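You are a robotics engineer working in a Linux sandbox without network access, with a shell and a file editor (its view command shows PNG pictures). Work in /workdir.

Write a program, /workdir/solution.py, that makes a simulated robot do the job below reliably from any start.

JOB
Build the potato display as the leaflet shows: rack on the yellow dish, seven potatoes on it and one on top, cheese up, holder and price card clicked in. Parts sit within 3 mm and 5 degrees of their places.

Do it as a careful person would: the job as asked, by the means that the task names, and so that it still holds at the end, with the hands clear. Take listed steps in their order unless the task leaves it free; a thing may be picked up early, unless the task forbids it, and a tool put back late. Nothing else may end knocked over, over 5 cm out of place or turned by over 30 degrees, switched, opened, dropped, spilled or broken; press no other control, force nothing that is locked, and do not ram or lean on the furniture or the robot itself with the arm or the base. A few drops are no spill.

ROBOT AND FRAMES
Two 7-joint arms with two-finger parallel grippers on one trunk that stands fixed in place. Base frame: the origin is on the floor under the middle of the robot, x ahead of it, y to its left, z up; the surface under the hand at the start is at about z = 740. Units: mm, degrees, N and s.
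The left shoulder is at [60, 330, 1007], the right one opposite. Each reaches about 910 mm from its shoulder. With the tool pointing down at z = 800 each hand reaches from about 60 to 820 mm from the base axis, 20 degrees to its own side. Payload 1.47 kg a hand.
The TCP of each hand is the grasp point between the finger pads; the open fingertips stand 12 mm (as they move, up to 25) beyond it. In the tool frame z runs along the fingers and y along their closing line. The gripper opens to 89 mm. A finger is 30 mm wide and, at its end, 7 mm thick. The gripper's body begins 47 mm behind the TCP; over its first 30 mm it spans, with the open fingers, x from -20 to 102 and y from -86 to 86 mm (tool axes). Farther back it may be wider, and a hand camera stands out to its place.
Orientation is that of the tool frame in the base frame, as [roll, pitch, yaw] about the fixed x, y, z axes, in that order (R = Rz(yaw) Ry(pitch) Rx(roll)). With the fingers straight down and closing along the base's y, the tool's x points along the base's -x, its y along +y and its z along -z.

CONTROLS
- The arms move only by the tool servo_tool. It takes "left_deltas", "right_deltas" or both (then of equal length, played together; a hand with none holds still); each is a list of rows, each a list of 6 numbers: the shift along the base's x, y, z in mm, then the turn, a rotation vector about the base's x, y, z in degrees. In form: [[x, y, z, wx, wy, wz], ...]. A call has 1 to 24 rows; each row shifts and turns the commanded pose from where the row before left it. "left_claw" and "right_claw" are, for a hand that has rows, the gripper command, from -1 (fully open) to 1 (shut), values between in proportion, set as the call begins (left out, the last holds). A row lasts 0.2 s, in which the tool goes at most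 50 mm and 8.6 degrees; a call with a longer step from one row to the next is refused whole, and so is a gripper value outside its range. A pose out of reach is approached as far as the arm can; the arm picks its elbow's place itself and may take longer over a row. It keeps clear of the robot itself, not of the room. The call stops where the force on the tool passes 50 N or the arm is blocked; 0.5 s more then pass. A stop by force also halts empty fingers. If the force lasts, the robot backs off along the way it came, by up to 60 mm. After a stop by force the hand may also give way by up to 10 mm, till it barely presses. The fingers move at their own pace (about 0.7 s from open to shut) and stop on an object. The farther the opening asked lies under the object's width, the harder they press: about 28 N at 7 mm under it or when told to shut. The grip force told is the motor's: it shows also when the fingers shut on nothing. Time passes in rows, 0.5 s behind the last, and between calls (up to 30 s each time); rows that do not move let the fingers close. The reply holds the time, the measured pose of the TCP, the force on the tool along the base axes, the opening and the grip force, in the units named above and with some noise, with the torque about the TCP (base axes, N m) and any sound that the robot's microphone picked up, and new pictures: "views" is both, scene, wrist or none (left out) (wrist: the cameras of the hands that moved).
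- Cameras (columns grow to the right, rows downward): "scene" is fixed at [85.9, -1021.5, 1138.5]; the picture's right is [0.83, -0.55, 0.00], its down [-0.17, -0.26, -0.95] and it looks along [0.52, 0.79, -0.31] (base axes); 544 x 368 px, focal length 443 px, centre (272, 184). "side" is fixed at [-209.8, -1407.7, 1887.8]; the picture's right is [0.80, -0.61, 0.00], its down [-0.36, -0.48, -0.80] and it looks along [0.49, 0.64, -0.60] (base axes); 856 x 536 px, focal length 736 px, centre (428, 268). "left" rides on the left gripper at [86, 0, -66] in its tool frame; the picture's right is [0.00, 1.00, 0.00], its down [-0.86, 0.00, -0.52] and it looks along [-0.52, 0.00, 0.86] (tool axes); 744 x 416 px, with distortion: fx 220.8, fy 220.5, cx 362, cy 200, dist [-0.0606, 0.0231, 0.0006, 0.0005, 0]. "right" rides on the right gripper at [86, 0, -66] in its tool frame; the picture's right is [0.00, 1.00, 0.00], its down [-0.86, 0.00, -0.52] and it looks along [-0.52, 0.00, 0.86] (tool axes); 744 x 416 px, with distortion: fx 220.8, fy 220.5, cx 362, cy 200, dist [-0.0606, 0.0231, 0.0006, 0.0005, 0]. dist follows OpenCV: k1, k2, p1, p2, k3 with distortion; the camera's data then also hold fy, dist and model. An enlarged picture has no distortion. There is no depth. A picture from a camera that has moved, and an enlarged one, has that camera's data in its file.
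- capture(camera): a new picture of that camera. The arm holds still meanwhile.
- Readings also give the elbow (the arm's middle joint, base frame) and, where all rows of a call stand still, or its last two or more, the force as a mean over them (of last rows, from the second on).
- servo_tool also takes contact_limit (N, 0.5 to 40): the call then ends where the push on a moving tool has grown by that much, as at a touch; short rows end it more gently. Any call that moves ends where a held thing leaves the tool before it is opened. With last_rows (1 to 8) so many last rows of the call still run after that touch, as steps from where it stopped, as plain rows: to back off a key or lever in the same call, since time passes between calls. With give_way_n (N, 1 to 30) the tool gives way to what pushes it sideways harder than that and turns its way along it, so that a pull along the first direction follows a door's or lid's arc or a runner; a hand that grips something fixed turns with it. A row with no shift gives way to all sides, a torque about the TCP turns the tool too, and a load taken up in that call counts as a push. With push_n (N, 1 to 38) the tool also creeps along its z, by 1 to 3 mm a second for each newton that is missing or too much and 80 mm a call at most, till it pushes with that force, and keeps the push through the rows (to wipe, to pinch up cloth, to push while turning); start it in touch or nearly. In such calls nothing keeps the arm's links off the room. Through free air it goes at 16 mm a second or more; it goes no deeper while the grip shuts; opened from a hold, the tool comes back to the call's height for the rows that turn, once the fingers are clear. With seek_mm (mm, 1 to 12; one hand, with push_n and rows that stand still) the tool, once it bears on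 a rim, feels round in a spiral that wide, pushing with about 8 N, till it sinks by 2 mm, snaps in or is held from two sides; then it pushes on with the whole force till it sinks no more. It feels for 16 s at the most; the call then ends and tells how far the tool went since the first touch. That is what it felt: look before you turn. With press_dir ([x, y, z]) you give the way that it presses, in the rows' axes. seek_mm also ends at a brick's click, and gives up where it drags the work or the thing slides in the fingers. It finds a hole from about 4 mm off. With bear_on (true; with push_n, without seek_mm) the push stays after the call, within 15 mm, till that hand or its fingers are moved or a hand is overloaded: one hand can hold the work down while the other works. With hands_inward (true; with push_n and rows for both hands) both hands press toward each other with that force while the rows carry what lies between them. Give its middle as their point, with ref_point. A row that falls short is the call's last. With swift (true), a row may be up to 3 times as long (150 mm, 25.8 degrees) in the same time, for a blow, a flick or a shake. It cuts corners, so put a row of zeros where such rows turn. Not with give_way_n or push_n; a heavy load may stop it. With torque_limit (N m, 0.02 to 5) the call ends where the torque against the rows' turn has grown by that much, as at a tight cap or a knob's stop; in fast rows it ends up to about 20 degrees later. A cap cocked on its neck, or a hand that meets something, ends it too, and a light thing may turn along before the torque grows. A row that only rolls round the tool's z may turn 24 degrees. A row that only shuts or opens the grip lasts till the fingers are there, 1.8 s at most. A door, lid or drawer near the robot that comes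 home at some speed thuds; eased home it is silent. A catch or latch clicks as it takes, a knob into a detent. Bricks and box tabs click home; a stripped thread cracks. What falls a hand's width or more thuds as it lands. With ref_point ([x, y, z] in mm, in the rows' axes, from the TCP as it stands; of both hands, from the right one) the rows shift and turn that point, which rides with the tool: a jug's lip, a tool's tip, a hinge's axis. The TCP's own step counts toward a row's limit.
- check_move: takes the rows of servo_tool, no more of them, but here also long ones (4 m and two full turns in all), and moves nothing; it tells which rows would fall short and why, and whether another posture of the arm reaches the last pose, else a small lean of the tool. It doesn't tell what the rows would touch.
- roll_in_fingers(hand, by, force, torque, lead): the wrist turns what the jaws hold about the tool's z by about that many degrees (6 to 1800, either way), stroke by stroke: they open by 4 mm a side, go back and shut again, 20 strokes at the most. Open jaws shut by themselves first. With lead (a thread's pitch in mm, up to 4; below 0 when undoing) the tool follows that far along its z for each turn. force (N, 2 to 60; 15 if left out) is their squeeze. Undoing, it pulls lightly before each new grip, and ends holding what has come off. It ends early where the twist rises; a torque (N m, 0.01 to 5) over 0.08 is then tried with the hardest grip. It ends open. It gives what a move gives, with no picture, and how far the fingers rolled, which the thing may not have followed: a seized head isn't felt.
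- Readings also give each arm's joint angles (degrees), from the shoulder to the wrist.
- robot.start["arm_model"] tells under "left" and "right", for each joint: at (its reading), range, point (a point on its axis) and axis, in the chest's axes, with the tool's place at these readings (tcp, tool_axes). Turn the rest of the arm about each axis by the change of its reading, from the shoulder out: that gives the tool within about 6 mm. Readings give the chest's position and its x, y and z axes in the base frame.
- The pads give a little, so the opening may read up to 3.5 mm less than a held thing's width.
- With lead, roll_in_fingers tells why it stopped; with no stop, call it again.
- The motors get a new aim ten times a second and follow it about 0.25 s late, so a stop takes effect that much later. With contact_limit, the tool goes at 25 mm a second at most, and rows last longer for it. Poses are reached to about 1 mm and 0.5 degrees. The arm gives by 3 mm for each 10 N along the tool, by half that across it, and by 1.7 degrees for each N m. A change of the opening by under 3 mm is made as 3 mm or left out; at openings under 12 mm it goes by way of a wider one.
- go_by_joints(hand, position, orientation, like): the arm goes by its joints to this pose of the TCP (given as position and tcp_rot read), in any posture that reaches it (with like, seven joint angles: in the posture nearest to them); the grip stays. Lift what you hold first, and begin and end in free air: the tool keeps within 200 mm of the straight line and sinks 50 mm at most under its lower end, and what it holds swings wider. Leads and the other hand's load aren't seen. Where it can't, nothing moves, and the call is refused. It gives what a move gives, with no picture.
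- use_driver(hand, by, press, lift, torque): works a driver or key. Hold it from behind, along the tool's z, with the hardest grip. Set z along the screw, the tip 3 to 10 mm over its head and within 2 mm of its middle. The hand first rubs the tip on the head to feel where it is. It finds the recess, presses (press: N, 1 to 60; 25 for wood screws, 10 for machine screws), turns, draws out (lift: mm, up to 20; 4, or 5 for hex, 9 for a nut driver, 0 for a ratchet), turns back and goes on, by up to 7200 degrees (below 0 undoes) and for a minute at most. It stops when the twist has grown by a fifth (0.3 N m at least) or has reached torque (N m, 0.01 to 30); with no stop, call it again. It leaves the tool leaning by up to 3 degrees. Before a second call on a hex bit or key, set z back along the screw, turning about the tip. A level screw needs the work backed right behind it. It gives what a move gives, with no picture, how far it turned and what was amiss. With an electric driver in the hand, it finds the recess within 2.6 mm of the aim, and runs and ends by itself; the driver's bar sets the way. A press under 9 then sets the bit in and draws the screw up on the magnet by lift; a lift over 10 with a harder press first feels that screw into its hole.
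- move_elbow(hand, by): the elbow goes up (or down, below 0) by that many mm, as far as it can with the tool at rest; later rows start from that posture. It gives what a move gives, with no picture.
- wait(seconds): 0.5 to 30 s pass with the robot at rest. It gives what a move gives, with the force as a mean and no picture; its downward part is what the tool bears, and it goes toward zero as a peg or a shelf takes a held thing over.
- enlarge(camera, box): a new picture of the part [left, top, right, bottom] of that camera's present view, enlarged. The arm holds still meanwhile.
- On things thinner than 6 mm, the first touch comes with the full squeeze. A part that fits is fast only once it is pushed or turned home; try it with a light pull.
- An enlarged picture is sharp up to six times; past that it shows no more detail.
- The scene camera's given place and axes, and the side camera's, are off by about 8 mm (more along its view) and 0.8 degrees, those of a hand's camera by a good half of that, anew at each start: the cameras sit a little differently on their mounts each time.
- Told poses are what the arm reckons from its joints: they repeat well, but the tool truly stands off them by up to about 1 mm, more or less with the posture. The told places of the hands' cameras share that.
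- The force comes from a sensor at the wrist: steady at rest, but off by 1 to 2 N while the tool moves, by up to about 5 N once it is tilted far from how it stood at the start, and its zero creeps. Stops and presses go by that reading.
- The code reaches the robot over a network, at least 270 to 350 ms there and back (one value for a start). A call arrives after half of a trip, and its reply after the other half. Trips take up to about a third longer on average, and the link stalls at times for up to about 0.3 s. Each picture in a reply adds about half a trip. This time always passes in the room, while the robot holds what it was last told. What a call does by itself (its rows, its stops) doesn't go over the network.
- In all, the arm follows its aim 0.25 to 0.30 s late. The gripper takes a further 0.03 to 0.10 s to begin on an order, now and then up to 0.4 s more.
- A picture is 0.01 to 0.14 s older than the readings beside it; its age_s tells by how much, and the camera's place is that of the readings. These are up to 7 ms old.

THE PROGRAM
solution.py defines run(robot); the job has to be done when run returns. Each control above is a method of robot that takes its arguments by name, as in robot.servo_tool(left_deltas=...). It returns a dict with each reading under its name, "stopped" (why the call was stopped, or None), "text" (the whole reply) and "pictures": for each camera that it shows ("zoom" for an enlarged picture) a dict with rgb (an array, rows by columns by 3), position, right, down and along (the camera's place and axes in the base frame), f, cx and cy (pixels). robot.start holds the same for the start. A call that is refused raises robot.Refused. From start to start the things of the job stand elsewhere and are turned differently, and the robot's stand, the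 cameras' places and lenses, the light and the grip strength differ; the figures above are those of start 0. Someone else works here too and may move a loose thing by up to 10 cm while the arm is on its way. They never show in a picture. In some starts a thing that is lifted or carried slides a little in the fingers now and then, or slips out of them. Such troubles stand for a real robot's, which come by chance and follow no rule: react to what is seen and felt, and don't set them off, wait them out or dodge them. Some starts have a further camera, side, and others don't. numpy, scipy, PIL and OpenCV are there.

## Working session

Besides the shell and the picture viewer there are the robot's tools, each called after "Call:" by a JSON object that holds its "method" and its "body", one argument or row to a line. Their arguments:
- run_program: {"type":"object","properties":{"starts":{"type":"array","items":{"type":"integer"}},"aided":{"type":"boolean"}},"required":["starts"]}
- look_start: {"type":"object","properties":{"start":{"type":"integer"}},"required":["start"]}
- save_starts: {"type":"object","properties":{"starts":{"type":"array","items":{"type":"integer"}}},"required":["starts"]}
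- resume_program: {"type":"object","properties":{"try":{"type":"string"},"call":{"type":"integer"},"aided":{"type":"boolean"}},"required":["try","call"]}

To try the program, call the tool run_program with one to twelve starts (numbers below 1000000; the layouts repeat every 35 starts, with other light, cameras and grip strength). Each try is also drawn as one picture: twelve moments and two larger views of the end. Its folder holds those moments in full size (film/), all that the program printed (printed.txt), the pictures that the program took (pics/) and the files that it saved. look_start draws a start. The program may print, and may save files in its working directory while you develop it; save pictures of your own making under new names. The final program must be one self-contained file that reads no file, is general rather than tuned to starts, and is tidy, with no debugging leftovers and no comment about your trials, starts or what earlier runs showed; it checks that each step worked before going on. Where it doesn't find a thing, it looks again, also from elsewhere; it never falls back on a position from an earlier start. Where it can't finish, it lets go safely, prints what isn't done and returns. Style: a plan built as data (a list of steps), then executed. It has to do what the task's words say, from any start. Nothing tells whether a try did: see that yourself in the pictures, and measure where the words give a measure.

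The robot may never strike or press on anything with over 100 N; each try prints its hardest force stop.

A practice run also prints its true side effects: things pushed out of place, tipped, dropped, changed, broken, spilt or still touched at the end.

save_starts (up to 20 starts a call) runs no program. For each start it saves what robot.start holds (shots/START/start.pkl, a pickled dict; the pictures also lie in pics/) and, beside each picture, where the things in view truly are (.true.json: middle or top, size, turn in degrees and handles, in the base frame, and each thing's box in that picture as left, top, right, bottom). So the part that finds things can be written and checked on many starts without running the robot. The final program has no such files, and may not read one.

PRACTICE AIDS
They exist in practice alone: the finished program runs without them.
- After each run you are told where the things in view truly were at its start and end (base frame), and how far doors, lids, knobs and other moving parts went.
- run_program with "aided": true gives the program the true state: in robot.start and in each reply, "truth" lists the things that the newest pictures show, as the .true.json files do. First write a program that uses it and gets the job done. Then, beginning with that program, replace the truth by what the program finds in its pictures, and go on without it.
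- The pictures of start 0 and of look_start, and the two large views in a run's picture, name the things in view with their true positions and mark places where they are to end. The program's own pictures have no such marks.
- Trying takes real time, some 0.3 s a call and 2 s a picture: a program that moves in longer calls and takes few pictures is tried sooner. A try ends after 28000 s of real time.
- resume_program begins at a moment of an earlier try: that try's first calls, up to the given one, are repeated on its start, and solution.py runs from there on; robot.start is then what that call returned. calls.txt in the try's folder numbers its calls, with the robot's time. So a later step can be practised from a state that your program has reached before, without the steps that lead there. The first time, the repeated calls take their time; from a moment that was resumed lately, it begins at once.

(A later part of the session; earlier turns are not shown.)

```bash
cd /workdir/dev; ls; cat mk.sh; wc -l p[0-9]*.py; cat /tmp/l4.py
```

```text
align.py
base0.py
bundle.npz
bundle.py
dbg.py
e1.py
e2.py
e3.py
e4.py
e5.py
e6.py
e7.py
e8.py
ed.py
hist.py
kin.py
lay.py
leaf.py
leafH0.npy
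leaf_rect.png
lib.py
margins.py
mk.sh
model.npy
motion0.py
near.py
p0_head.py
p1_geom.py
p2_potato.py
p3_calib.py
p3_edges.py
p4_rack.py
p4_sign.py
p5_hand.py
p5_moves.py
p6_job.py
p7_plan.py
py
reach.py
rep.py
replay.py
res.sh
specks.txt
spk.py
t2.py
t3.py
t4.py
t5.py
t6.py
t7.py
t8.py
t9.py
t_geo.py
t_plan.py
t_pot.py
t_rack.py
t_rack2.py
t_sign.py
util.py
#!/bin/sh
cd /workdir/dev
ORDER="p0_head.py p1_geom.py p2_potato.py p3_calib.py p3_edges.py p4_rack.py p4_sign.py p5_hand.py p5_moves.py p6_job.py p7_plan.py"
cat $ORDER "$@" > ../solution.py
python3 -m pyflakes ../solution.py 2>/dev/null | head; python3 -c "import ast;ast.parse(open('../solution.py').read())"; wc -l ../solution.py
    85 p0_head.py
   114 p1_geom.py
   120 p2_potato.py
    15 p3_calib.py
   158 p3_edges.py
   123 p4_rack.py
   192 p4_sign.py
   261 p5_hand.py
   140 p5_moves.py
   923 p6_job.py
    49 p7_plan.py
  2180 total
from lay import *
import sys
sys.path.insert(0,'/tmp')
from l3 import sample
def plan(L):
    j=job_for(L); hand=j.right; out=[]
    for k in range(4):
        block=j.block
        if j.handy(block,0 if k==0 else -4): return out
        manner = min(DRAW_GRIPS, key=lambda how: max(REACH - 5, hand.stretch(stem_grip(block @ HOLDER_STAND, *how))))
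        st=hand.stretch(stem_grip(block @ HOLDER_STAND, *manner))
        try: g=j.block_goal(stem_grip(HOLDER_STAND,*manner))
        except Trouble: return out+['NOROOM']
        way=arc(block,g,8); gap=inv(block)@way[0]
        if manner != DRAW_GRIPS[0]:
            near = [hand.stretch(stem_grip(pose @ HOLDER_STAND)) < 590 for pose in way] + [True]
            way = way[:near.index(True) + 1]
        j.block=way[-1]
        out.append('%s %.0f%s slip %.1f%s -> %.0f %.0f %.0f'%(manner,st,' FAR' if st>660 else '',gap[0,3]/-gap[1,3],' ASL' if abs(gap[0,3]/gap[1,3])>0.4 else '',*j.block[:2,3],yaw_of(j.block)))
    return out+['MANY']
if sys.argv[1]=='real':
    for s,L in LAY.items(): print(s,*plan(L),sep=' | ')
else:
    rng=np.random.default_rng(int(sys.argv[1]))
    for s in range(int(sys.argv[2])):
        L=sample(rng); print(np.round(L).astype(int).tolist(),*plan(L),sep=' | ',flush=True)
```

```bash
cd /workdir/dev; cat p5_moves.py
```

```text
# ---------------------------------------------------------------- grips and ways of sliding things

RACK_SEAT, HOLDER_SEAT, CARD_SEAT = level(0, 0, 4), level(0, 107.5, 0), level(0, 0, 119)
BLOCK_ENDS = [(x, y, 0) for x in (-115, 115) for y in (-22, 22)]
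ROUND_BLOCK = [(x, y, TABLE_Z - BLOCK_Z) for x in (-180, 180) for y in (-87, 87)]
BLOCK_AND_HAND = outline(loop([(-115, 22, 0), (115, 22, 0), (115, -22, 0),
                               (86, -80, 0), (-86, -80, 0), (-115, -22, 0)]), 25)
BLOCK_GYRATION = 68
DRAW_GRIPS = [(30, 0), (45, 0), (60, 0), (60, 10), (60, -10), (60, 20), (60, -20)]
SQUARELY, ASLANT = np.linspace(-0.3, 0.3, 7), (0.5, 0.75, 1, 1.4, 2, 3, -0.5, -1)
Grip = collections.namedtuple('Grip', 'hand spin tilt width')
PARKING = {'left': tool((400, 400, 1080), 0, 10), 'right': tool((440, -420, 1080), 0, 10)}


def tab_grip(rack, tab, side):
    return rack @ tool((tab * RACK_HALF, 0, 30), side * 90)


def stands(potato):
    return tilt_of(potato) < 30


def stance(potato):
    """A level pose at a potato's grip point; x runs along the potato or, if it has fallen, the way its cheese looks."""
    heading = yaw_of(potato) if stands(potato) else np.degrees(np.arctan2(potato[1, 2], potato[0, 2]))
    return level(*apply(potato, POTATO_GRIP), heading)


def potato_grips(potato, left, right):
    """Ways to take a potato, the best first: hand, turn from the potato's stance, tilt and opening."""
    if stands(potato):
        ways = [(hand, spins, tilt, width) for spins, width in (((0, 180), 65), ((90, 270), 82), ((45, 135, 225, 315), 80))
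                for hand, tilt in ((right, 0), (left, 0), (left, 20), (right, 20), (left, 35))]
    else:
        holds = [(0, -10), (0, 10), (180, 0), (180, 25)] if tilt_of(potato) < 120 else [(0, -20)]
        ways = [(hand, (spin,), tilt, 86) for spin, tilt in holds for hand in (right, left)]
    for hand, spins, tilt, width in ways:
        for spin in sorted(spins, key=lambda spin: hand.wrist_turn(stance(potato) @ tool((0, 0, 0), spin))):
            yield Grip(hand, spin, tilt, width)


def clear_of(potatoes, points):
    """Whether all points lie a little outside the outlines of those potatoes that reach up to them."""
    return all(norm(apply(inv(stance(potato)), points)[:, :2] / POTATO_HALF, axis=1).min() > 1.12
               for potato in potatoes if potato[2, 3] > points[:, 2].min() - 20)


def stem_grip(holder, tilt=30, skew=0):
    return upright(holder) @ level(0, 0, 0, skew) @ tool((0, -8, 86), 90, tilt)


def backed_off(pose, back, up):
    """A tool pose moved away from what it faces, and raised."""
    return shifted(pose, *turn('z', facing_of(pose)) @ (-back, 0, up))


def card_grip(card, tilt):
    return card @ tool((0, 0, 73), 180, tilt)


def arc(start, end, stride):
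    """Level poses after the start up to the end, every step like the one before, as a pushed thing goes."""
    gap = inv(start) @ end
    count = int(np.ceil(max(1, norm(gap[:2, 3]) / stride, abs(yaw_of(gap)) / 4)))
    spin = yaw_of(gap) / count
    shift = np.linalg.solve(sum(turn('z', spin * k) for k in range(count)), (*gap[:2, 3], 0))
    return [start @ np.linalg.matrix_power(level(*shift, spin), k + 1) for k in range(count)]


def plan_draw(block, in_reach, room_at, slips):
    """Where to draw the block to, on a short arc along which there is much room; a slip is a lengthwise share."""
    plans = []
    for slip, spin in itertools.product(slips, np.linspace(-3.5, 3.5, 15)):
        pose, room = block, 45
        for count in range(45):
            if in_reach(pose):
                plans.append((10 * count + 200 * abs(slip) + abs(spin) * count - 8 * room, pose))
                break
            pose = pose @ level(10 * slip, -10, 0, spin)
            room = min(room, room_at(pose))
            if room < 0:
                break
    return min(plans, key=lambda plan: plan[0])[1] if plans else None


def plan_shove(hand, thing, home, fingertips, tilts):
    """Tool poses that push a thing away from the robot to its home, leaning no more than the arm's reach asks."""
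    poses = [thing @ level(0, -14, 0), thing] + arc(thing, home, 6)
    first, last = (min(tilts, key=lambda tilt: max(REACH - 15, hand.stretch(pose @ tool(fingertips, 90, tilt))))
                   for pose in (poses[0], home))
    leans = np.linspace(first, max(first, last), len(poses))
    return [pose @ tool(fingertips, 90, tilt) for pose, tilt in zip(poses, leans)]


def shove_on_block(hand, block, home):
    return plan_shove(hand, block, home, (0, -40, -6), (10, 20, 30, 40, 50))


def drag_spots(block, home):
    """Spots along the block's top; first those that, dragged to their homes, leave the block turned most nearly right."""
    def turn_left(spot):
        way = apply(inv(block) @ home, spot)[1]
        return abs(yaw_of(inv(block) @ home) - np.degrees(spot[0] * way / (spot[0] ** 2 + BLOCK_GYRATION ** 2)))

    return sorted([(x, 0, 0) for x in range(-100, 101, 5)], key=turn_left)


def ring(centre, radius):
    return [centre + radius * turn('z', angle)[:, 0] for angle in range(0, 360, 30)]


def plan_route(start, goal, corners, room_at):
    """The first stop on a short way to a goal that keeps out of tight places, by way of some corners if need be."""
    def toll(a, b):
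        return norm(b - a) * np.mean(1 + (np.minimum(room_at(line(a, b, 25)), 0) / 8) ** 2)

    routes = [[start, *first, *stops, goal] for first in [()] + [(point,) for point in ring(start, 80)]
              for count in range(3) for stops in itertools.permutations(corners, count)]
    route = min(routes, key=lambda route: sum(map(toll, route, route[1:])) + 10 * len(route))
    return next((stop for stop in route[1:] if norm(stop - start) > 25), goal)


def fingertips_on(point, facing, tilt):
    """The tool pose at which nearly shut fingers touch a level face at a point."""
    return tool(point, facing, tilt) @ level(15 * np.sign(tilt), 0, -25)


def neck_grip(lying):
    """The grip on a lying holder's stem, just under the bar, from which it can be set in."""
    return upright(lying, TABLE_Z) @ fingertips_on((0, -18, 0), 90, -30)


def lying_grips(lying):
    """Grips on a lying holder's bar or stem that serve to carry it elsewhere, the more upright first."""
    holds = [((x, 0, 0), facing) for x in (-30, 30) for facing in (0, 180)]
    holds += [((0, y, 0), facing) for y in (-30, -55) for facing in (90, -90)]
    return [fingertips_on((*apply(lying, point)[:2], TABLE_Z), yaw_of(lying) + facing, tilt)
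            for tilt in (0, 20, 35, 50) for point, facing in holds]
```

```bash
cd /workdir/dev; sed -n 1,470p p6_job.py
```

```text
# ---------------------------------------------------------------- the job

class Job:
    """What is known of the table, and for each step of the plan a way to do it and a way to check it."""

    def __init__(self, robot):
        self.left, self.right = Hand(robot, 'left'), Hand(robot, 'right')
        self.height = 935
        self.dish = self.rack = self.rack_in_dish = self.block = self.holder = self.card = self.found = None
        self.dish_home = self.block_home = self.table_edge = None
        self.tray, self.rack_trim = None, np.zeros(2)
        self.calibrated, self.begun, self.filled, self.clicked = set(), set(), set(), set()
        self.clutter, self.missed, self.fallen, self.doubts = [], [], {}, collections.Counter()
        self.attempt = 0

    def close_enough(self, pose, place, shift, angle):
        """Whether a part sits on its place; the bounds widen a little with each attempt."""
        slack = 1 + 0.2 * min(self.attempt, 4)
        return pose is not None and apart(pose, place) < shift * slack and angle_between(pose, place) < angle * slack

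    def last_look(self, name, shown):
        """Breaks off where a last look misses a thing; if it is found there again and again, touch has to tell."""
        self.doubts[name] += not shown
        need(shown or self.doubts[name] > 2, f'the {name} is not where it was')

    def park(self, hand):
        if apart(hand.aim, PARKING[hand.name]) > 5:
            hand.travel(PARKING[hand.name], self.height, width=None if hand.holds else OPEN)
        if hand.twist > 35 and not hand.holds:
            with contextlib.suppress(hand.robot.Refused):
                hand.swing(hand.pose)

    def make_ready(self, hand):
        """Gets the other hand out of the way, and this arm out of a twisted posture."""
        self.park(self.left if hand is self.right else self.right)
        if hand.twist > 70 and not hand.holds:
            self.park(hand)

    # ---- looking for things

    def look_from(self, pose):
        """Brings the right hand to a viewpoint, no lower than clears the display."""
        self.make_ready(self.right)
        self.right.travel(self.right.aloft(pose, self.height), self.height)

    def candidates(self, known, spot, farthest, nearest=330):
        """Where a thing was last seen, and then where wide pictures from several viewpoints suggest that it is."""
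        def in_bounds(x, y):
            return x > nearest and y < self.tray[1, 3] and norm((x, y) - self.right.shoulder[:2]) < farthest

        if known is not None:
            yield known
        for eye, tilt in VIEWPOINTS:
            self.look_from(self.right.eye_at(eye, 0, tilt))
            poses = [pose for pose in spot(self.right.picture()) if in_bounds(*pose[:2, 3])]
            yield from [pose for k, pose in enumerate(poses) if all(apart(pose, other) > 30 for other in poses[:k])][:2]

    def overhead(self, pose, height, half):
        self.look_from(self.right.eye_over(pose[:3, 3], height))
        return self.right.close_up(pose[:3, 3], half)

    def find_dish(self):
        """Measures the dish from above and returns the picture."""
        for guess in self.candidates(self.dish, spot_dish, 790):
            for _ in range(3):
                view = self.overhead(guess, 310, 165)
                dish = see_dish(view, guess)
                if dish is None:
                    break
                if apart(dish, guess) < 12:
                    self.dish = dish
                    return view
                guess = dish
        raise Trouble('the dish is not to be seen')

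    def find_rack_on_dish(self):
        """The rack as it lies on the dish, or None."""
        view, rack = self.find_dish(), None
        if self.rack_in_dish is not None:
            rack = see_rack(view, nearby(self.dish @ self.rack_in_dish, x=(4, 2), y=(4, 2)), count_cells=False)
        if rack is None:
            rack = see_rack(view, nearby(self.dish @ RACK_SEAT, x=(12, 2), y=(12, 2), yaw=(6, 1.5)))
        if rack is None or rack[2, 3] < RIM_Z - 15:
            return None
        self.rack, self.rack_in_dish = rack, inv(self.dish) @ rack
        return rack

    def confirm_rack(self, view, free=AXES, model=RACK):
        """Measures the rack again in a picture; it must not have moved."""
        rack = see_rack(view, nearby(self.rack, x=(4, 2), y=(4, 2)), free, False, model)
        need(rack is not None and apart(rack, self.rack) < 3 and angle_between(rack, self.rack) < 2.5,
             'the rack is not where it was')
        self.rack = rack

    def find_loose_rack(self):
        """The rack on the table or, if it has been taken up before, askew on the dish."""
        for height in (RACK_Z, RIM_Z + 4) if 'rack' in self.begun else (RACK_Z,):
            for guess in self.candidates(None, lambda view: spot_rack(view, height), 790):
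                rack = see_lying_rack(self.overhead(guess, 330, 185), guess)
                if rack is not None:
                    self.table_edge = self.table_edge or rack[1, 3] - 140
                    return rack
        raise Trouble('the rack is not to be seen')

    def find_block(self):
        """Measures the block from above and returns the picture."""
        for guess in self.candidates(self.block, spot_block, 990):
            self.look_from(self.right.eye_at(apply(guess, (0, -120, 360)), 0, 30))
            view = self.right.close_up(shifted(guess, z=35)[:3, 3], 135)
            block = see_block(view, guess)
            if block is not None:
                self.block = block
                return view
        raise Trouble('the block is not to be seen')

    def potato_near(self, hand, guess, radius=30):
        return see_potato(hand.close_up(guess[:3, 3], radius + 20), any_way_up(guess), radius)[0]

    def near_leaflet(self, points):
        """Whether any of the points comes near the leaflet that leans behind the tray."""
        return (points[:, 0] - self.tray[0, 3] - 0.35 * (points[:, 2] - 827)).max() > 180

    def fallen_potato(self, hand, blob):
        """The ways that a yellow thing may lie: on its side if its cheese shows from any side, else face down."""
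        for facing in hand.bearing(blob) + np.array([150, 90, 30, -30, -90, -150]):
            poses = [hand.eye_on(blob[:3, 3], 270, facing, tilt) for tilt in (-8, 0, 10, 20)]
            poses = [pose for pose in poses
                     if hand.stretch(pose) < REACH and not self.near_leaflet(apply(pose, CAMERA_CORNERS))]
            if poses:
                hand.travel(poses[0], poses[0][2, 3])
                guesses = (tipped(blob, tilt, facing + np.arange(-45, 46, 15)) for tilt in (74, 90, 50))
                potato = see_potato(hand.close_up(blob[:3, 3] - (0, 0, 15), 50), guesses, 25)[0]
                if potato is not None:
                    return [potato]
        hand.travel(hand.eye_over(blob[:3, 3], 230), self.height)
        return see_face_down(hand.close_up(blob[:3, 3] - (0, 0, 28), 60), blob)

    def misses(self, pose):
        """How often the fingers have failed to take a potato there."""
        return sum(apart(pose, other) < 25 for other in self.missed)

    def neighbours(self, hand, blob, blobs):
        """What lies round a yellow thing; those close by are measured, or else taken to fill a circle."""
        others = []
        for other in (other for other in blobs if other is not blob):
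            seen = self.potato_near(hand, other) if apart(other, blob) < 80 else other
            others += [seen] if seen is not None and tilt_of(seen) < 15 else [other, other @ level(0, 0, 0, 90)]
        return others

    def spare_among(self, hand, blobs):
        """The potatoes among yellow things, the easy ones first, each with what lies round it."""
        def bother(blob):
            crowding = sum(apart(other, blob) < 80 for other in blobs)
            return self.misses(blob), crowding, norm(blob[:3, 3] - self.right.shoulder)

        doubtful = []
        for blob in sorted(blobs, key=bother):
            potato = self.potato_near(hand, blob)
            if potato is None or not stands(potato):
                doubtful.append(blob)
            elif potato[2, 3] < blob[2, 3] + 45:
                yield potato, self.neighbours(hand, blob, blobs)
        for blob in doubtful:
            hand = min(self.left, self.right, key=lambda hand: hand.stretch(blob @ tool((0, 0, 0), 0)))
            self.make_ready(hand)
            ways = self.fallen_potato(hand, blob)
            others = self.neighbours(hand, blob, blobs) if ways else []
            yield from ((potato, others) for potato in ways)

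    def yellow_things(self, hand, eye, tilt):
        """What may be potatoes beside the dish, as seen from one viewpoint."""
        self.make_ready(hand)
        hand.travel(hand.eye_at(eye, 0, tilt), self.height, width=OPEN)
        return [blob for blob in spot_potatoes(hand.picture(), POTATO_Z)
                if norm(blob[:2, 3] - eye[:2]) < 380 and not self.behind_dish(blob, eye)
                and (self.block is None or apart(blob, self.block) > 135)]

    def behind_dish(self, blob, eye):
        """Whether the line of sight to a yellow thing meets the dish or what lies on it."""
        if self.dish is None:
            return False
        part = (RIM_Z + 45 - blob[2, 3]) / (eye[2] - blob[2, 3])
        return beyond_rim(self.dish, line(blob[:3, 3], blob[:3, 3] + part * (eye - blob[:3, 3]), 4)).min() < 5

    def tray_known(self):
        return self.tray is not None

    def look_for_tray(self):
        blobs = self.yellow_things(self.left, LOOKOUTS[self.attempt % len(LOOKOUTS)], 31)
        self.tray = need(find_tray([blob for blob in blobs if 300 < blob[0, 3] < 790]), 'the potatoes are not to be seen')

    def loose_potatoes(self):
        """Potatoes beside the dish, from one viewpoint after another."""
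        def in_bounds(blob):
            x, y = blob[:2, 3] - self.tray[:2, 3]
            return -345 < x < 170 and -560 < y < 220

        views = [(self.left, apply(self.tray, eye), 18) for eye in TRAY_VIEWS]
        views += [(self.right, *view) for view in VIEWPOINTS]
        for count, (hand, eye, tilt) in enumerate(views):
            blobs = list(filter(in_bounds, self.yellow_things(hand, eye, tilt)))
            self.clutter = blobs + (self.clutter if count else [])
            yield from self.spare_among(hand, blobs)

    def stray_potatoes(self):
        """Potatoes on the rack that fill no place, beginning with one that has just missed its own."""
        seated = [self.place(other) for other in self.filled]
        if self.found is not None:
            yield self.found, seated
        blobs = [blob for blob in spot_potatoes(self.find_dish(), self.place('middle')[2, 3])
                 if beyond_rim(self.dish, blob[:3, 3]) < 0 and all(apart(blob, place) > 30 for place in seated)]
        for potato, others in self.spare_among(self.right, blobs):
            yield potato, others + seated

    # ---- the cameras

    def camera_known(self, name):
        return name in self.calibrated

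    def calibrate(self, name):
        """Finds how a hand's camera sits on its mount by looking at one potato from five sides."""
        def viewpoints(potato):
            return [hand.eye_on(potato[:3, 3], distance, hand.bearing(potato) / 2 + facing, tilt) @ level(0, side, 0)
                    for facing, tilt, distance, side in CALIBRATION_VIEWS]

        hand, bound = self.left if name == 'left' else self.right, REACH + 40 + 15 * self.attempt
        suitable = (upright(potato, POTATO_Z) for potato, _ in self.loose_potatoes()
                    if tilt_of(potato) < 10 and max(map(hand.stretch, viewpoints(potato))) < bound)
        potato = need(next(itertools.islice(suitable, self.attempt // 2, None), None), 'no potato is within reach')
        self.make_ready(hand)
        sightings = []
        for pose in viewpoints(potato):
            hand.travel(hand.in_reach(pose), 900 if sightings else self.height)
            view = hand.close_up(potato[:3, 3], 55)
            seen, points, pixels = see_potato(view, [any_way_round(potato)], 35)
            if seen is not None:
                potato = upright(seen, POTATO_Z)
                sightings.append((view, points, pixels))
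        need(len(sightings) >= 4, 'the potato was not seen from enough sides')
        mount, misfit = solve_mount(sightings, potato)
        need(misfit < 0.3, 'the pictures of the potato disagree')
        hand.mount = mount
        self.calibrated.add(name)

    # ---- the dish and the rack

    def card_tilts(self, rack):
        """The tilts of the hand with which it can bring the card to the holder of a rack."""
        seat = shifted(rack @ HOLDER_SEAT @ CARD_SEAT, z=22)
        return [tilt for tilt in (25, 35, 45, 55) if self.right.stretch(card_grip(seat, tilt)) <= REACH + 3]

    def within_reach(self, dish):
        """Whether the right hand reaches every place of the display with the dish at a pose."""
        rack = dish @ RACK_SEAT
        hovers = [rack @ tool((x, y, z + 40), 0) for x, y, z in PLACES.values()]
        return bool(self.card_tilts(rack)) and all(self.right.stretch(hover) <= REACH + 8 for hover in hovers)

    def dish_in_reach(self):
        self.find_dish()
        return self.within_reach(self.dish)

    def draw_dish(self):
        """Hooks two fingertips into the dish and draws it toward the robot."""
        hand, dish = self.right, self.dish
        self.dish_home = dish if self.dish_home is None else self.dish_home
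        ways = (way for way in range(0, 200, 2) if self.within_reach(dish @ level(0, 3 - way, 0)))
        way = need(next(ways, None), 'the dish is too far off')
        hook = dish @ tool((0, -90, -14), 90)
        hand.travel(shifted(hook, z=45), self.height, width=50)
        need(hand.push(hook, 5, 8), 'the fingers met the dish on their way in')
        need(hand.push(dish @ tool((0, -HOOK_REACH - way, -14), 90), 5, 25), 'the dish sticks')
        self.dish = dish @ level(0, -way, 0)
        hand.go(self.dish @ tool((0, -90, -14), 90), step=10)
        hand.rise(self.height, width=OPEN)

    def rack_sits(self):
        self.found = self.find_rack_on_dish() if 'rack' in self.begun else None
        return self.close_enough(self.found, self.dish @ RACK_SEAT, 1.0, 1.0) and self.found[2, 3] < self.dish[2, 3] + 6.5

    def choose_tab(self, rack, seat):
        """The tab and the side to hold the rack by, so that the arm is at ease at both ends of the way."""
        def strain(choice):
            grips = [shifted(tab_grip(pose, *choice), z=40) for pose in (rack, seat)]
            return sum(max(0, self.right.stretch(grip) - 600) * 3 + 0.05 * self.right.stretch(grip)
                       + max(0, self.right.wrist_turn(grip) - 130) for grip in grips)

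        return sorted(itertools.product((1, -1), (1, -1)), key=strain)[self.attempt // 3 % 2]

    def set_rack(self):
        """Sets the rack on the dish; after a near miss the aim is trimmed by most of that miss."""
        hand, seat, self.rack_in_dish = self.right, self.dish @ RACK_SEAT, None
        if self.found is not None and apart(self.found, seat) < 3:
            self.rack_trim += 0.8 * (seat - self.found)[:2, 3]
        seat = shifted(seat, *self.rack_trim)
        if not hand.holds:
            rack = self.find_loose_rack() if self.found is None else self.found
            grip = tab_grip(rack, *self.choose_tab(rack, seat))
            hand.travel(shifted(grip, z=40), self.height, width=30)
            again = see_rack(hand.picture(), nearby(rack, x=(4, 2), y=(4, 2)), FLAT, count_cells=False)
            self.last_look('rack', again is not None and apart(again, rack) < 3)
            need(hand.push(grip, 5, 8), 'the fingers met the rack on their way down')
            hand.take(rack, 0.8, 3.5, 'rack')
            self.begun.add('rack')
        centre = hand.load[:3, 3]
        near = apart(hand.source, seat) < 30 and angle_between(hand.source, seat) < 10
        height = hand.carrying_to(seat)[2, 3] + 32 if near else self.height
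        hand.rise(height, step=20)
        hand.go(hand.under(hand.carrying_to(seat), height), step=30, spin=7, pivot=centre)
        hand.go(shifted(hand.carrying_to(seat), z=32), step=15, pivot=centre)
        for rise in (12, 3):
            view = hand.picture()
            self.last_look('dish', dish_still_at(view, self.dish))
            hand.seen_holding(see_rack(view, hand.slid((6, 1.5), (10, 1.25)), count_cells=False), 'rack')
            hand.settle(shifted(hand.carrying_to(seat), z=rise))
        hand.push(shifted(hand.carrying_to(seat), z=-1.5), 1, 6)
        hand.let_go(14)
        hand.rise(self.height, step=20)
        hand.let_go(OPEN)

    # ---- the potatoes

    def place(self, name):
        return upright(self.rack) @ level(*PLACES[name])

    def potato_sits(self, name):
        self.found = None
        self.filled.discard(name)
        if name in self.begun and not self.right.holds:
            need(self.find_rack_on_dish(), 'the rack is not seen on the dish')
            potato = self.potato_near(self.right, self.place(name))
            if potato is not None and (name != 'top' or potato[2, 3] > self.place(name)[2, 3] - 15):
                self.found = potato
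        if self.close_enough(self.found, self.place(name), 1.5, 2.5):
            self.filled.add(name)
        return name in self.filled

    def room_for(self, hand, pose, width, others):
        """Whether a hand reaches a pose from above and keeps clear of potatoes, dish, leaflet and pouches there."""
        plumb, half, beside_dish = tool(pose[:3, 3], facing_of(pose)), width / 2, pose[2, 3] < RIM_Z
        fingers = apply(plumb, [(x, side * (half + out), 0) for x in (-15, 0, 15) for side in (-1, 1) for out in (0, 9)])
        knuckles = apply(plumb, [(x, side * (half + 25), 0) for x in (-15, 15) for side in (-1, 1)])
        camera = apply(pose, CAMERA_CORNERS)
        balls = ([(*apply(other, (0, 0, -20)), 32) for other in others + list(map(self.place, self.filled))]
                 + [(*point, 0) for point in apply(self.dish, DISH[::4, :3])])
        hemmed_in = beside_dish and (beyond_rim(self.dish, np.r_[knuckles, camera]).min() < 2 or self.near_leaflet(camera)
                                     or camera[:, 1].max() > self.tray[1, 3] + 215)
        return (hand.stretch(shifted(pose, z=45)) < REACH + (-15 if beside_dish else 10) and hand.wrist_turn(pose) < 160
                and clear_of(others, fingers) and hand.clearance(pose, np.array(balls)) > -12 and not hemmed_in)

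    def take_potato(self, potato, grip):
        """Looks at a potato once more from just above it, and takes it."""
        hand, hold = grip.hand, tool((0, 0, 0), grip.spin, grip.tilt)
        self.make_ready(hand)
        hand.travel(shifted(stance(potato) @ hold, z=55), self.height, width=grip.width)
        if stands(potato) or (grip.spin == 0 and tilt_of(potato) < 120):
            seen = see_potato(hand.close_up(potato[:3, 3], 42), [leaning(potato)], 22)[0]
            need(seen is not None and apart(seen, potato) < 10, 'the potato is not where it was')
            potato = seen
        hand.settle(shifted(stance(potato) @ hold, z=25 if stands(potato) else 45))
        need(hand.push(stance(potato) @ hold, 5, 6), 'the fingers met something on their way down')
        hand.take(potato, 47, grip.width - 7, 'potato')

    def free_spot(self, hand, potato, held_at, others):
        """A tool pose that sets a potato down, as upright as may be, where there is room and the right hand reaches."""
        def release(spot, facing):
            poses = (tool(spot, facing, tilt) for tilt in range(-10, 46 if tilt_of(potato) < 120 else 61, 5))
            return min(poses, key=lambda pose: tilt_of(pose @ load))

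        load, facings = inv(held_at) @ potato, [0, 30, -30, 60, -60, 90, -90]
        if stands(potato):
            facings = facing_of(held_at) - wrap(yaw_of(potato), 180) + np.array([0, 180, 90, -90])
        others = others + [blob for blob in self.clutter if apart(blob, potato) > 30]
        spots = [spot for spot in apply(self.tray, [(x, y, POTATO_GRIP[2]) for x, y in FREE_SPOTS])
                 if all(norm(spot[:2] - other[:2, 3]) > 82 for other in others) and beyond_rim(self.dish, spot) > 75
                 and self.right.stretch(tool(spot + (0, 0, 45), 0)) < REACH - 20]
        poses = (release(spot, facing) for spot in spots for facing in facings)
        return next((pose for pose in poses if self.room_for(hand, pose, 80, others)), None)

    def move_aside(self, hand, others):
        """Sets the potato in a hand down on a free spot."""
        pose = need(self.free_spot(hand, hand.source, hand.pose, others), 'there is no free spot')
        short = hand.source[2, 3] < RIM_Z and apart(pose, hand.aim) < 260 and stands(hand.source)
        hand.travel(shifted(pose, z=55), 860 if short else self.height - 20, step=30)
        hand.push(shifted(pose, z=-16), 5, 3)
        need(hand.holds, 'the potato has left the fingers')
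        if hand.pose[2, 3] > pose[2, 3] + 10:
            return self.move_aside(hand, others + [level(*pose[:3, 3])])
        hand.let_go(hand.load_width + 12)
        hand.go(shifted(hand.aim, z=45), step=15)

    def goes_straight_on(self, potato, grip):
        """Whether a grip holds a potato so that it can be set on the rack."""
        return grip.hand is self.right and grip.spin % 180 == 0 and grip.tilt == 0 and tilt_of(potato) < 15

    def grips_for(self, potato, others):
        """The grips that there is room for and that lead on, less those that have failed twice."""
        def serves(grip):
            pose = stance(potato) @ tool((0, 0, 0), grip.spin, grip.tilt)
            return self.room_for(grip.hand, pose, grip.width, others) and (
                self.goes_straight_on(potato, grip) or self.free_spot(grip.hand, potato, pose, others) is not None)

        return itertools.islice(filter(serves, potato_grips(potato, self.left, self.right)), self.misses(potato) // 2, None)

    def fetch_potato(self, name):
        """Takes a potato across its width in the right hand; one that cannot be taken so is first moved aside."""
        for _ in range(10):
            strays = self.stray_potatoes() if name in self.begun else []
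            choices = ((potato, others, grip) for potato, others in itertools.chain(strays, self.loose_potatoes())
                       for grip in self.grips_for(potato, others))
            potato, others, grip = need(next(choices, None), 'no potato is to be had')
            self.found = None
            self.missed.append(potato)
            self.take_potato(potato, grip)
            self.missed.pop()
            if self.goes_straight_on(potato, grip):
                return
            self.move_aside(grip.hand, others)
        raise Trouble('no potato comes to lie where the right hand can take it')

    def set_potato(self, name):
        """Carries a potato over its place, measures it and the rack there, and sets it down."""
        hand = self.right
        if not hand.holds:
            self.fetch_potato(name)
        self.begun.add(name)
        hand.travel(shifted(hand.carrying_to(self.place(name)), z=45), self.height - 20, step=30)
        need(hand.holds, 'the potato has left the fingers')
        self.confirm_rack(hand.picture())
        expected = hand.pose @ hand.load
        hand.seen_holding(see_potato(hand.close_up(expected[:3, 3], 38), [leaning(expected)], 14)[0], 'potato')
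        need(hand.push(shifted(hand.carrying_to(self.place(name)), z=10), 5, 4), 'something lies in the potato\'s way')
        hand.settle(shifted(hand.carrying_to(self.place(name)), z=4))
        hand.push(shifted(hand.carrying_to(self.place(name)), z=-1.5), 1.5, 3)
        hand.let_go(62)
        hand.go(shifted(hand.aim, z=45), step=15)

    # ---- the block

    def card_tilt(self, card):
        """The tilt that serves best for taking a card and setting it in, and how far taking it stretches the arm."""
        tilts = self.card_tilts(self.rack) or [55]
        return min((self.right.stretch(shifted(card_grip(card, tilt), z=50)), tilt) for tilt in tilts)[::-1]

    def handy(self, block, margin=0):
        """Whether the right hand reaches holder and card with the block at a pose."""
        holder = shifted(stem_grip(block @ HOLDER_STAND), z=50)
        return max(self.card_tilt(block @ CARD_STAND)[1], self.right.stretch(holder)) <= REACH - margin

    def block_in_reach(self):
        self.found = self.find_block()
        return self.handy(self.block, 0 if self.block_home is None else -4)

    def take_holder(self, holder, *manner):
        """Takes the standing holder by its stem, after a last look at it."""
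        hand, grip = self.right, stem_grip(holder, *manner)
        hand.travel(backed_off(grip, 32, 12), self.height, width=44)
        guesses = nearby(holder, x=(9, 1.5), y=(9, 1.5))
        view = hand.picture()
        seen = see_outline([(view, holder_model(view, holder, 26), lightness)], guesses, FLAT, least=0.4)
        self.last_look('holder', seen is not None and apart(seen, holder) < 6)
        need(hand.push(grip, 5, 8), 'the fingers met something on their way to the holder')
        hand.take(holder, 9, 14, 'holder')

    def leave_holder(self):
        """Lets go of the stem and backs out from under the bar."""
        hand = self.right
        hand.let_go(36)
        hand.go(backed_off(hand.aim, 28, 14), step=10)
```

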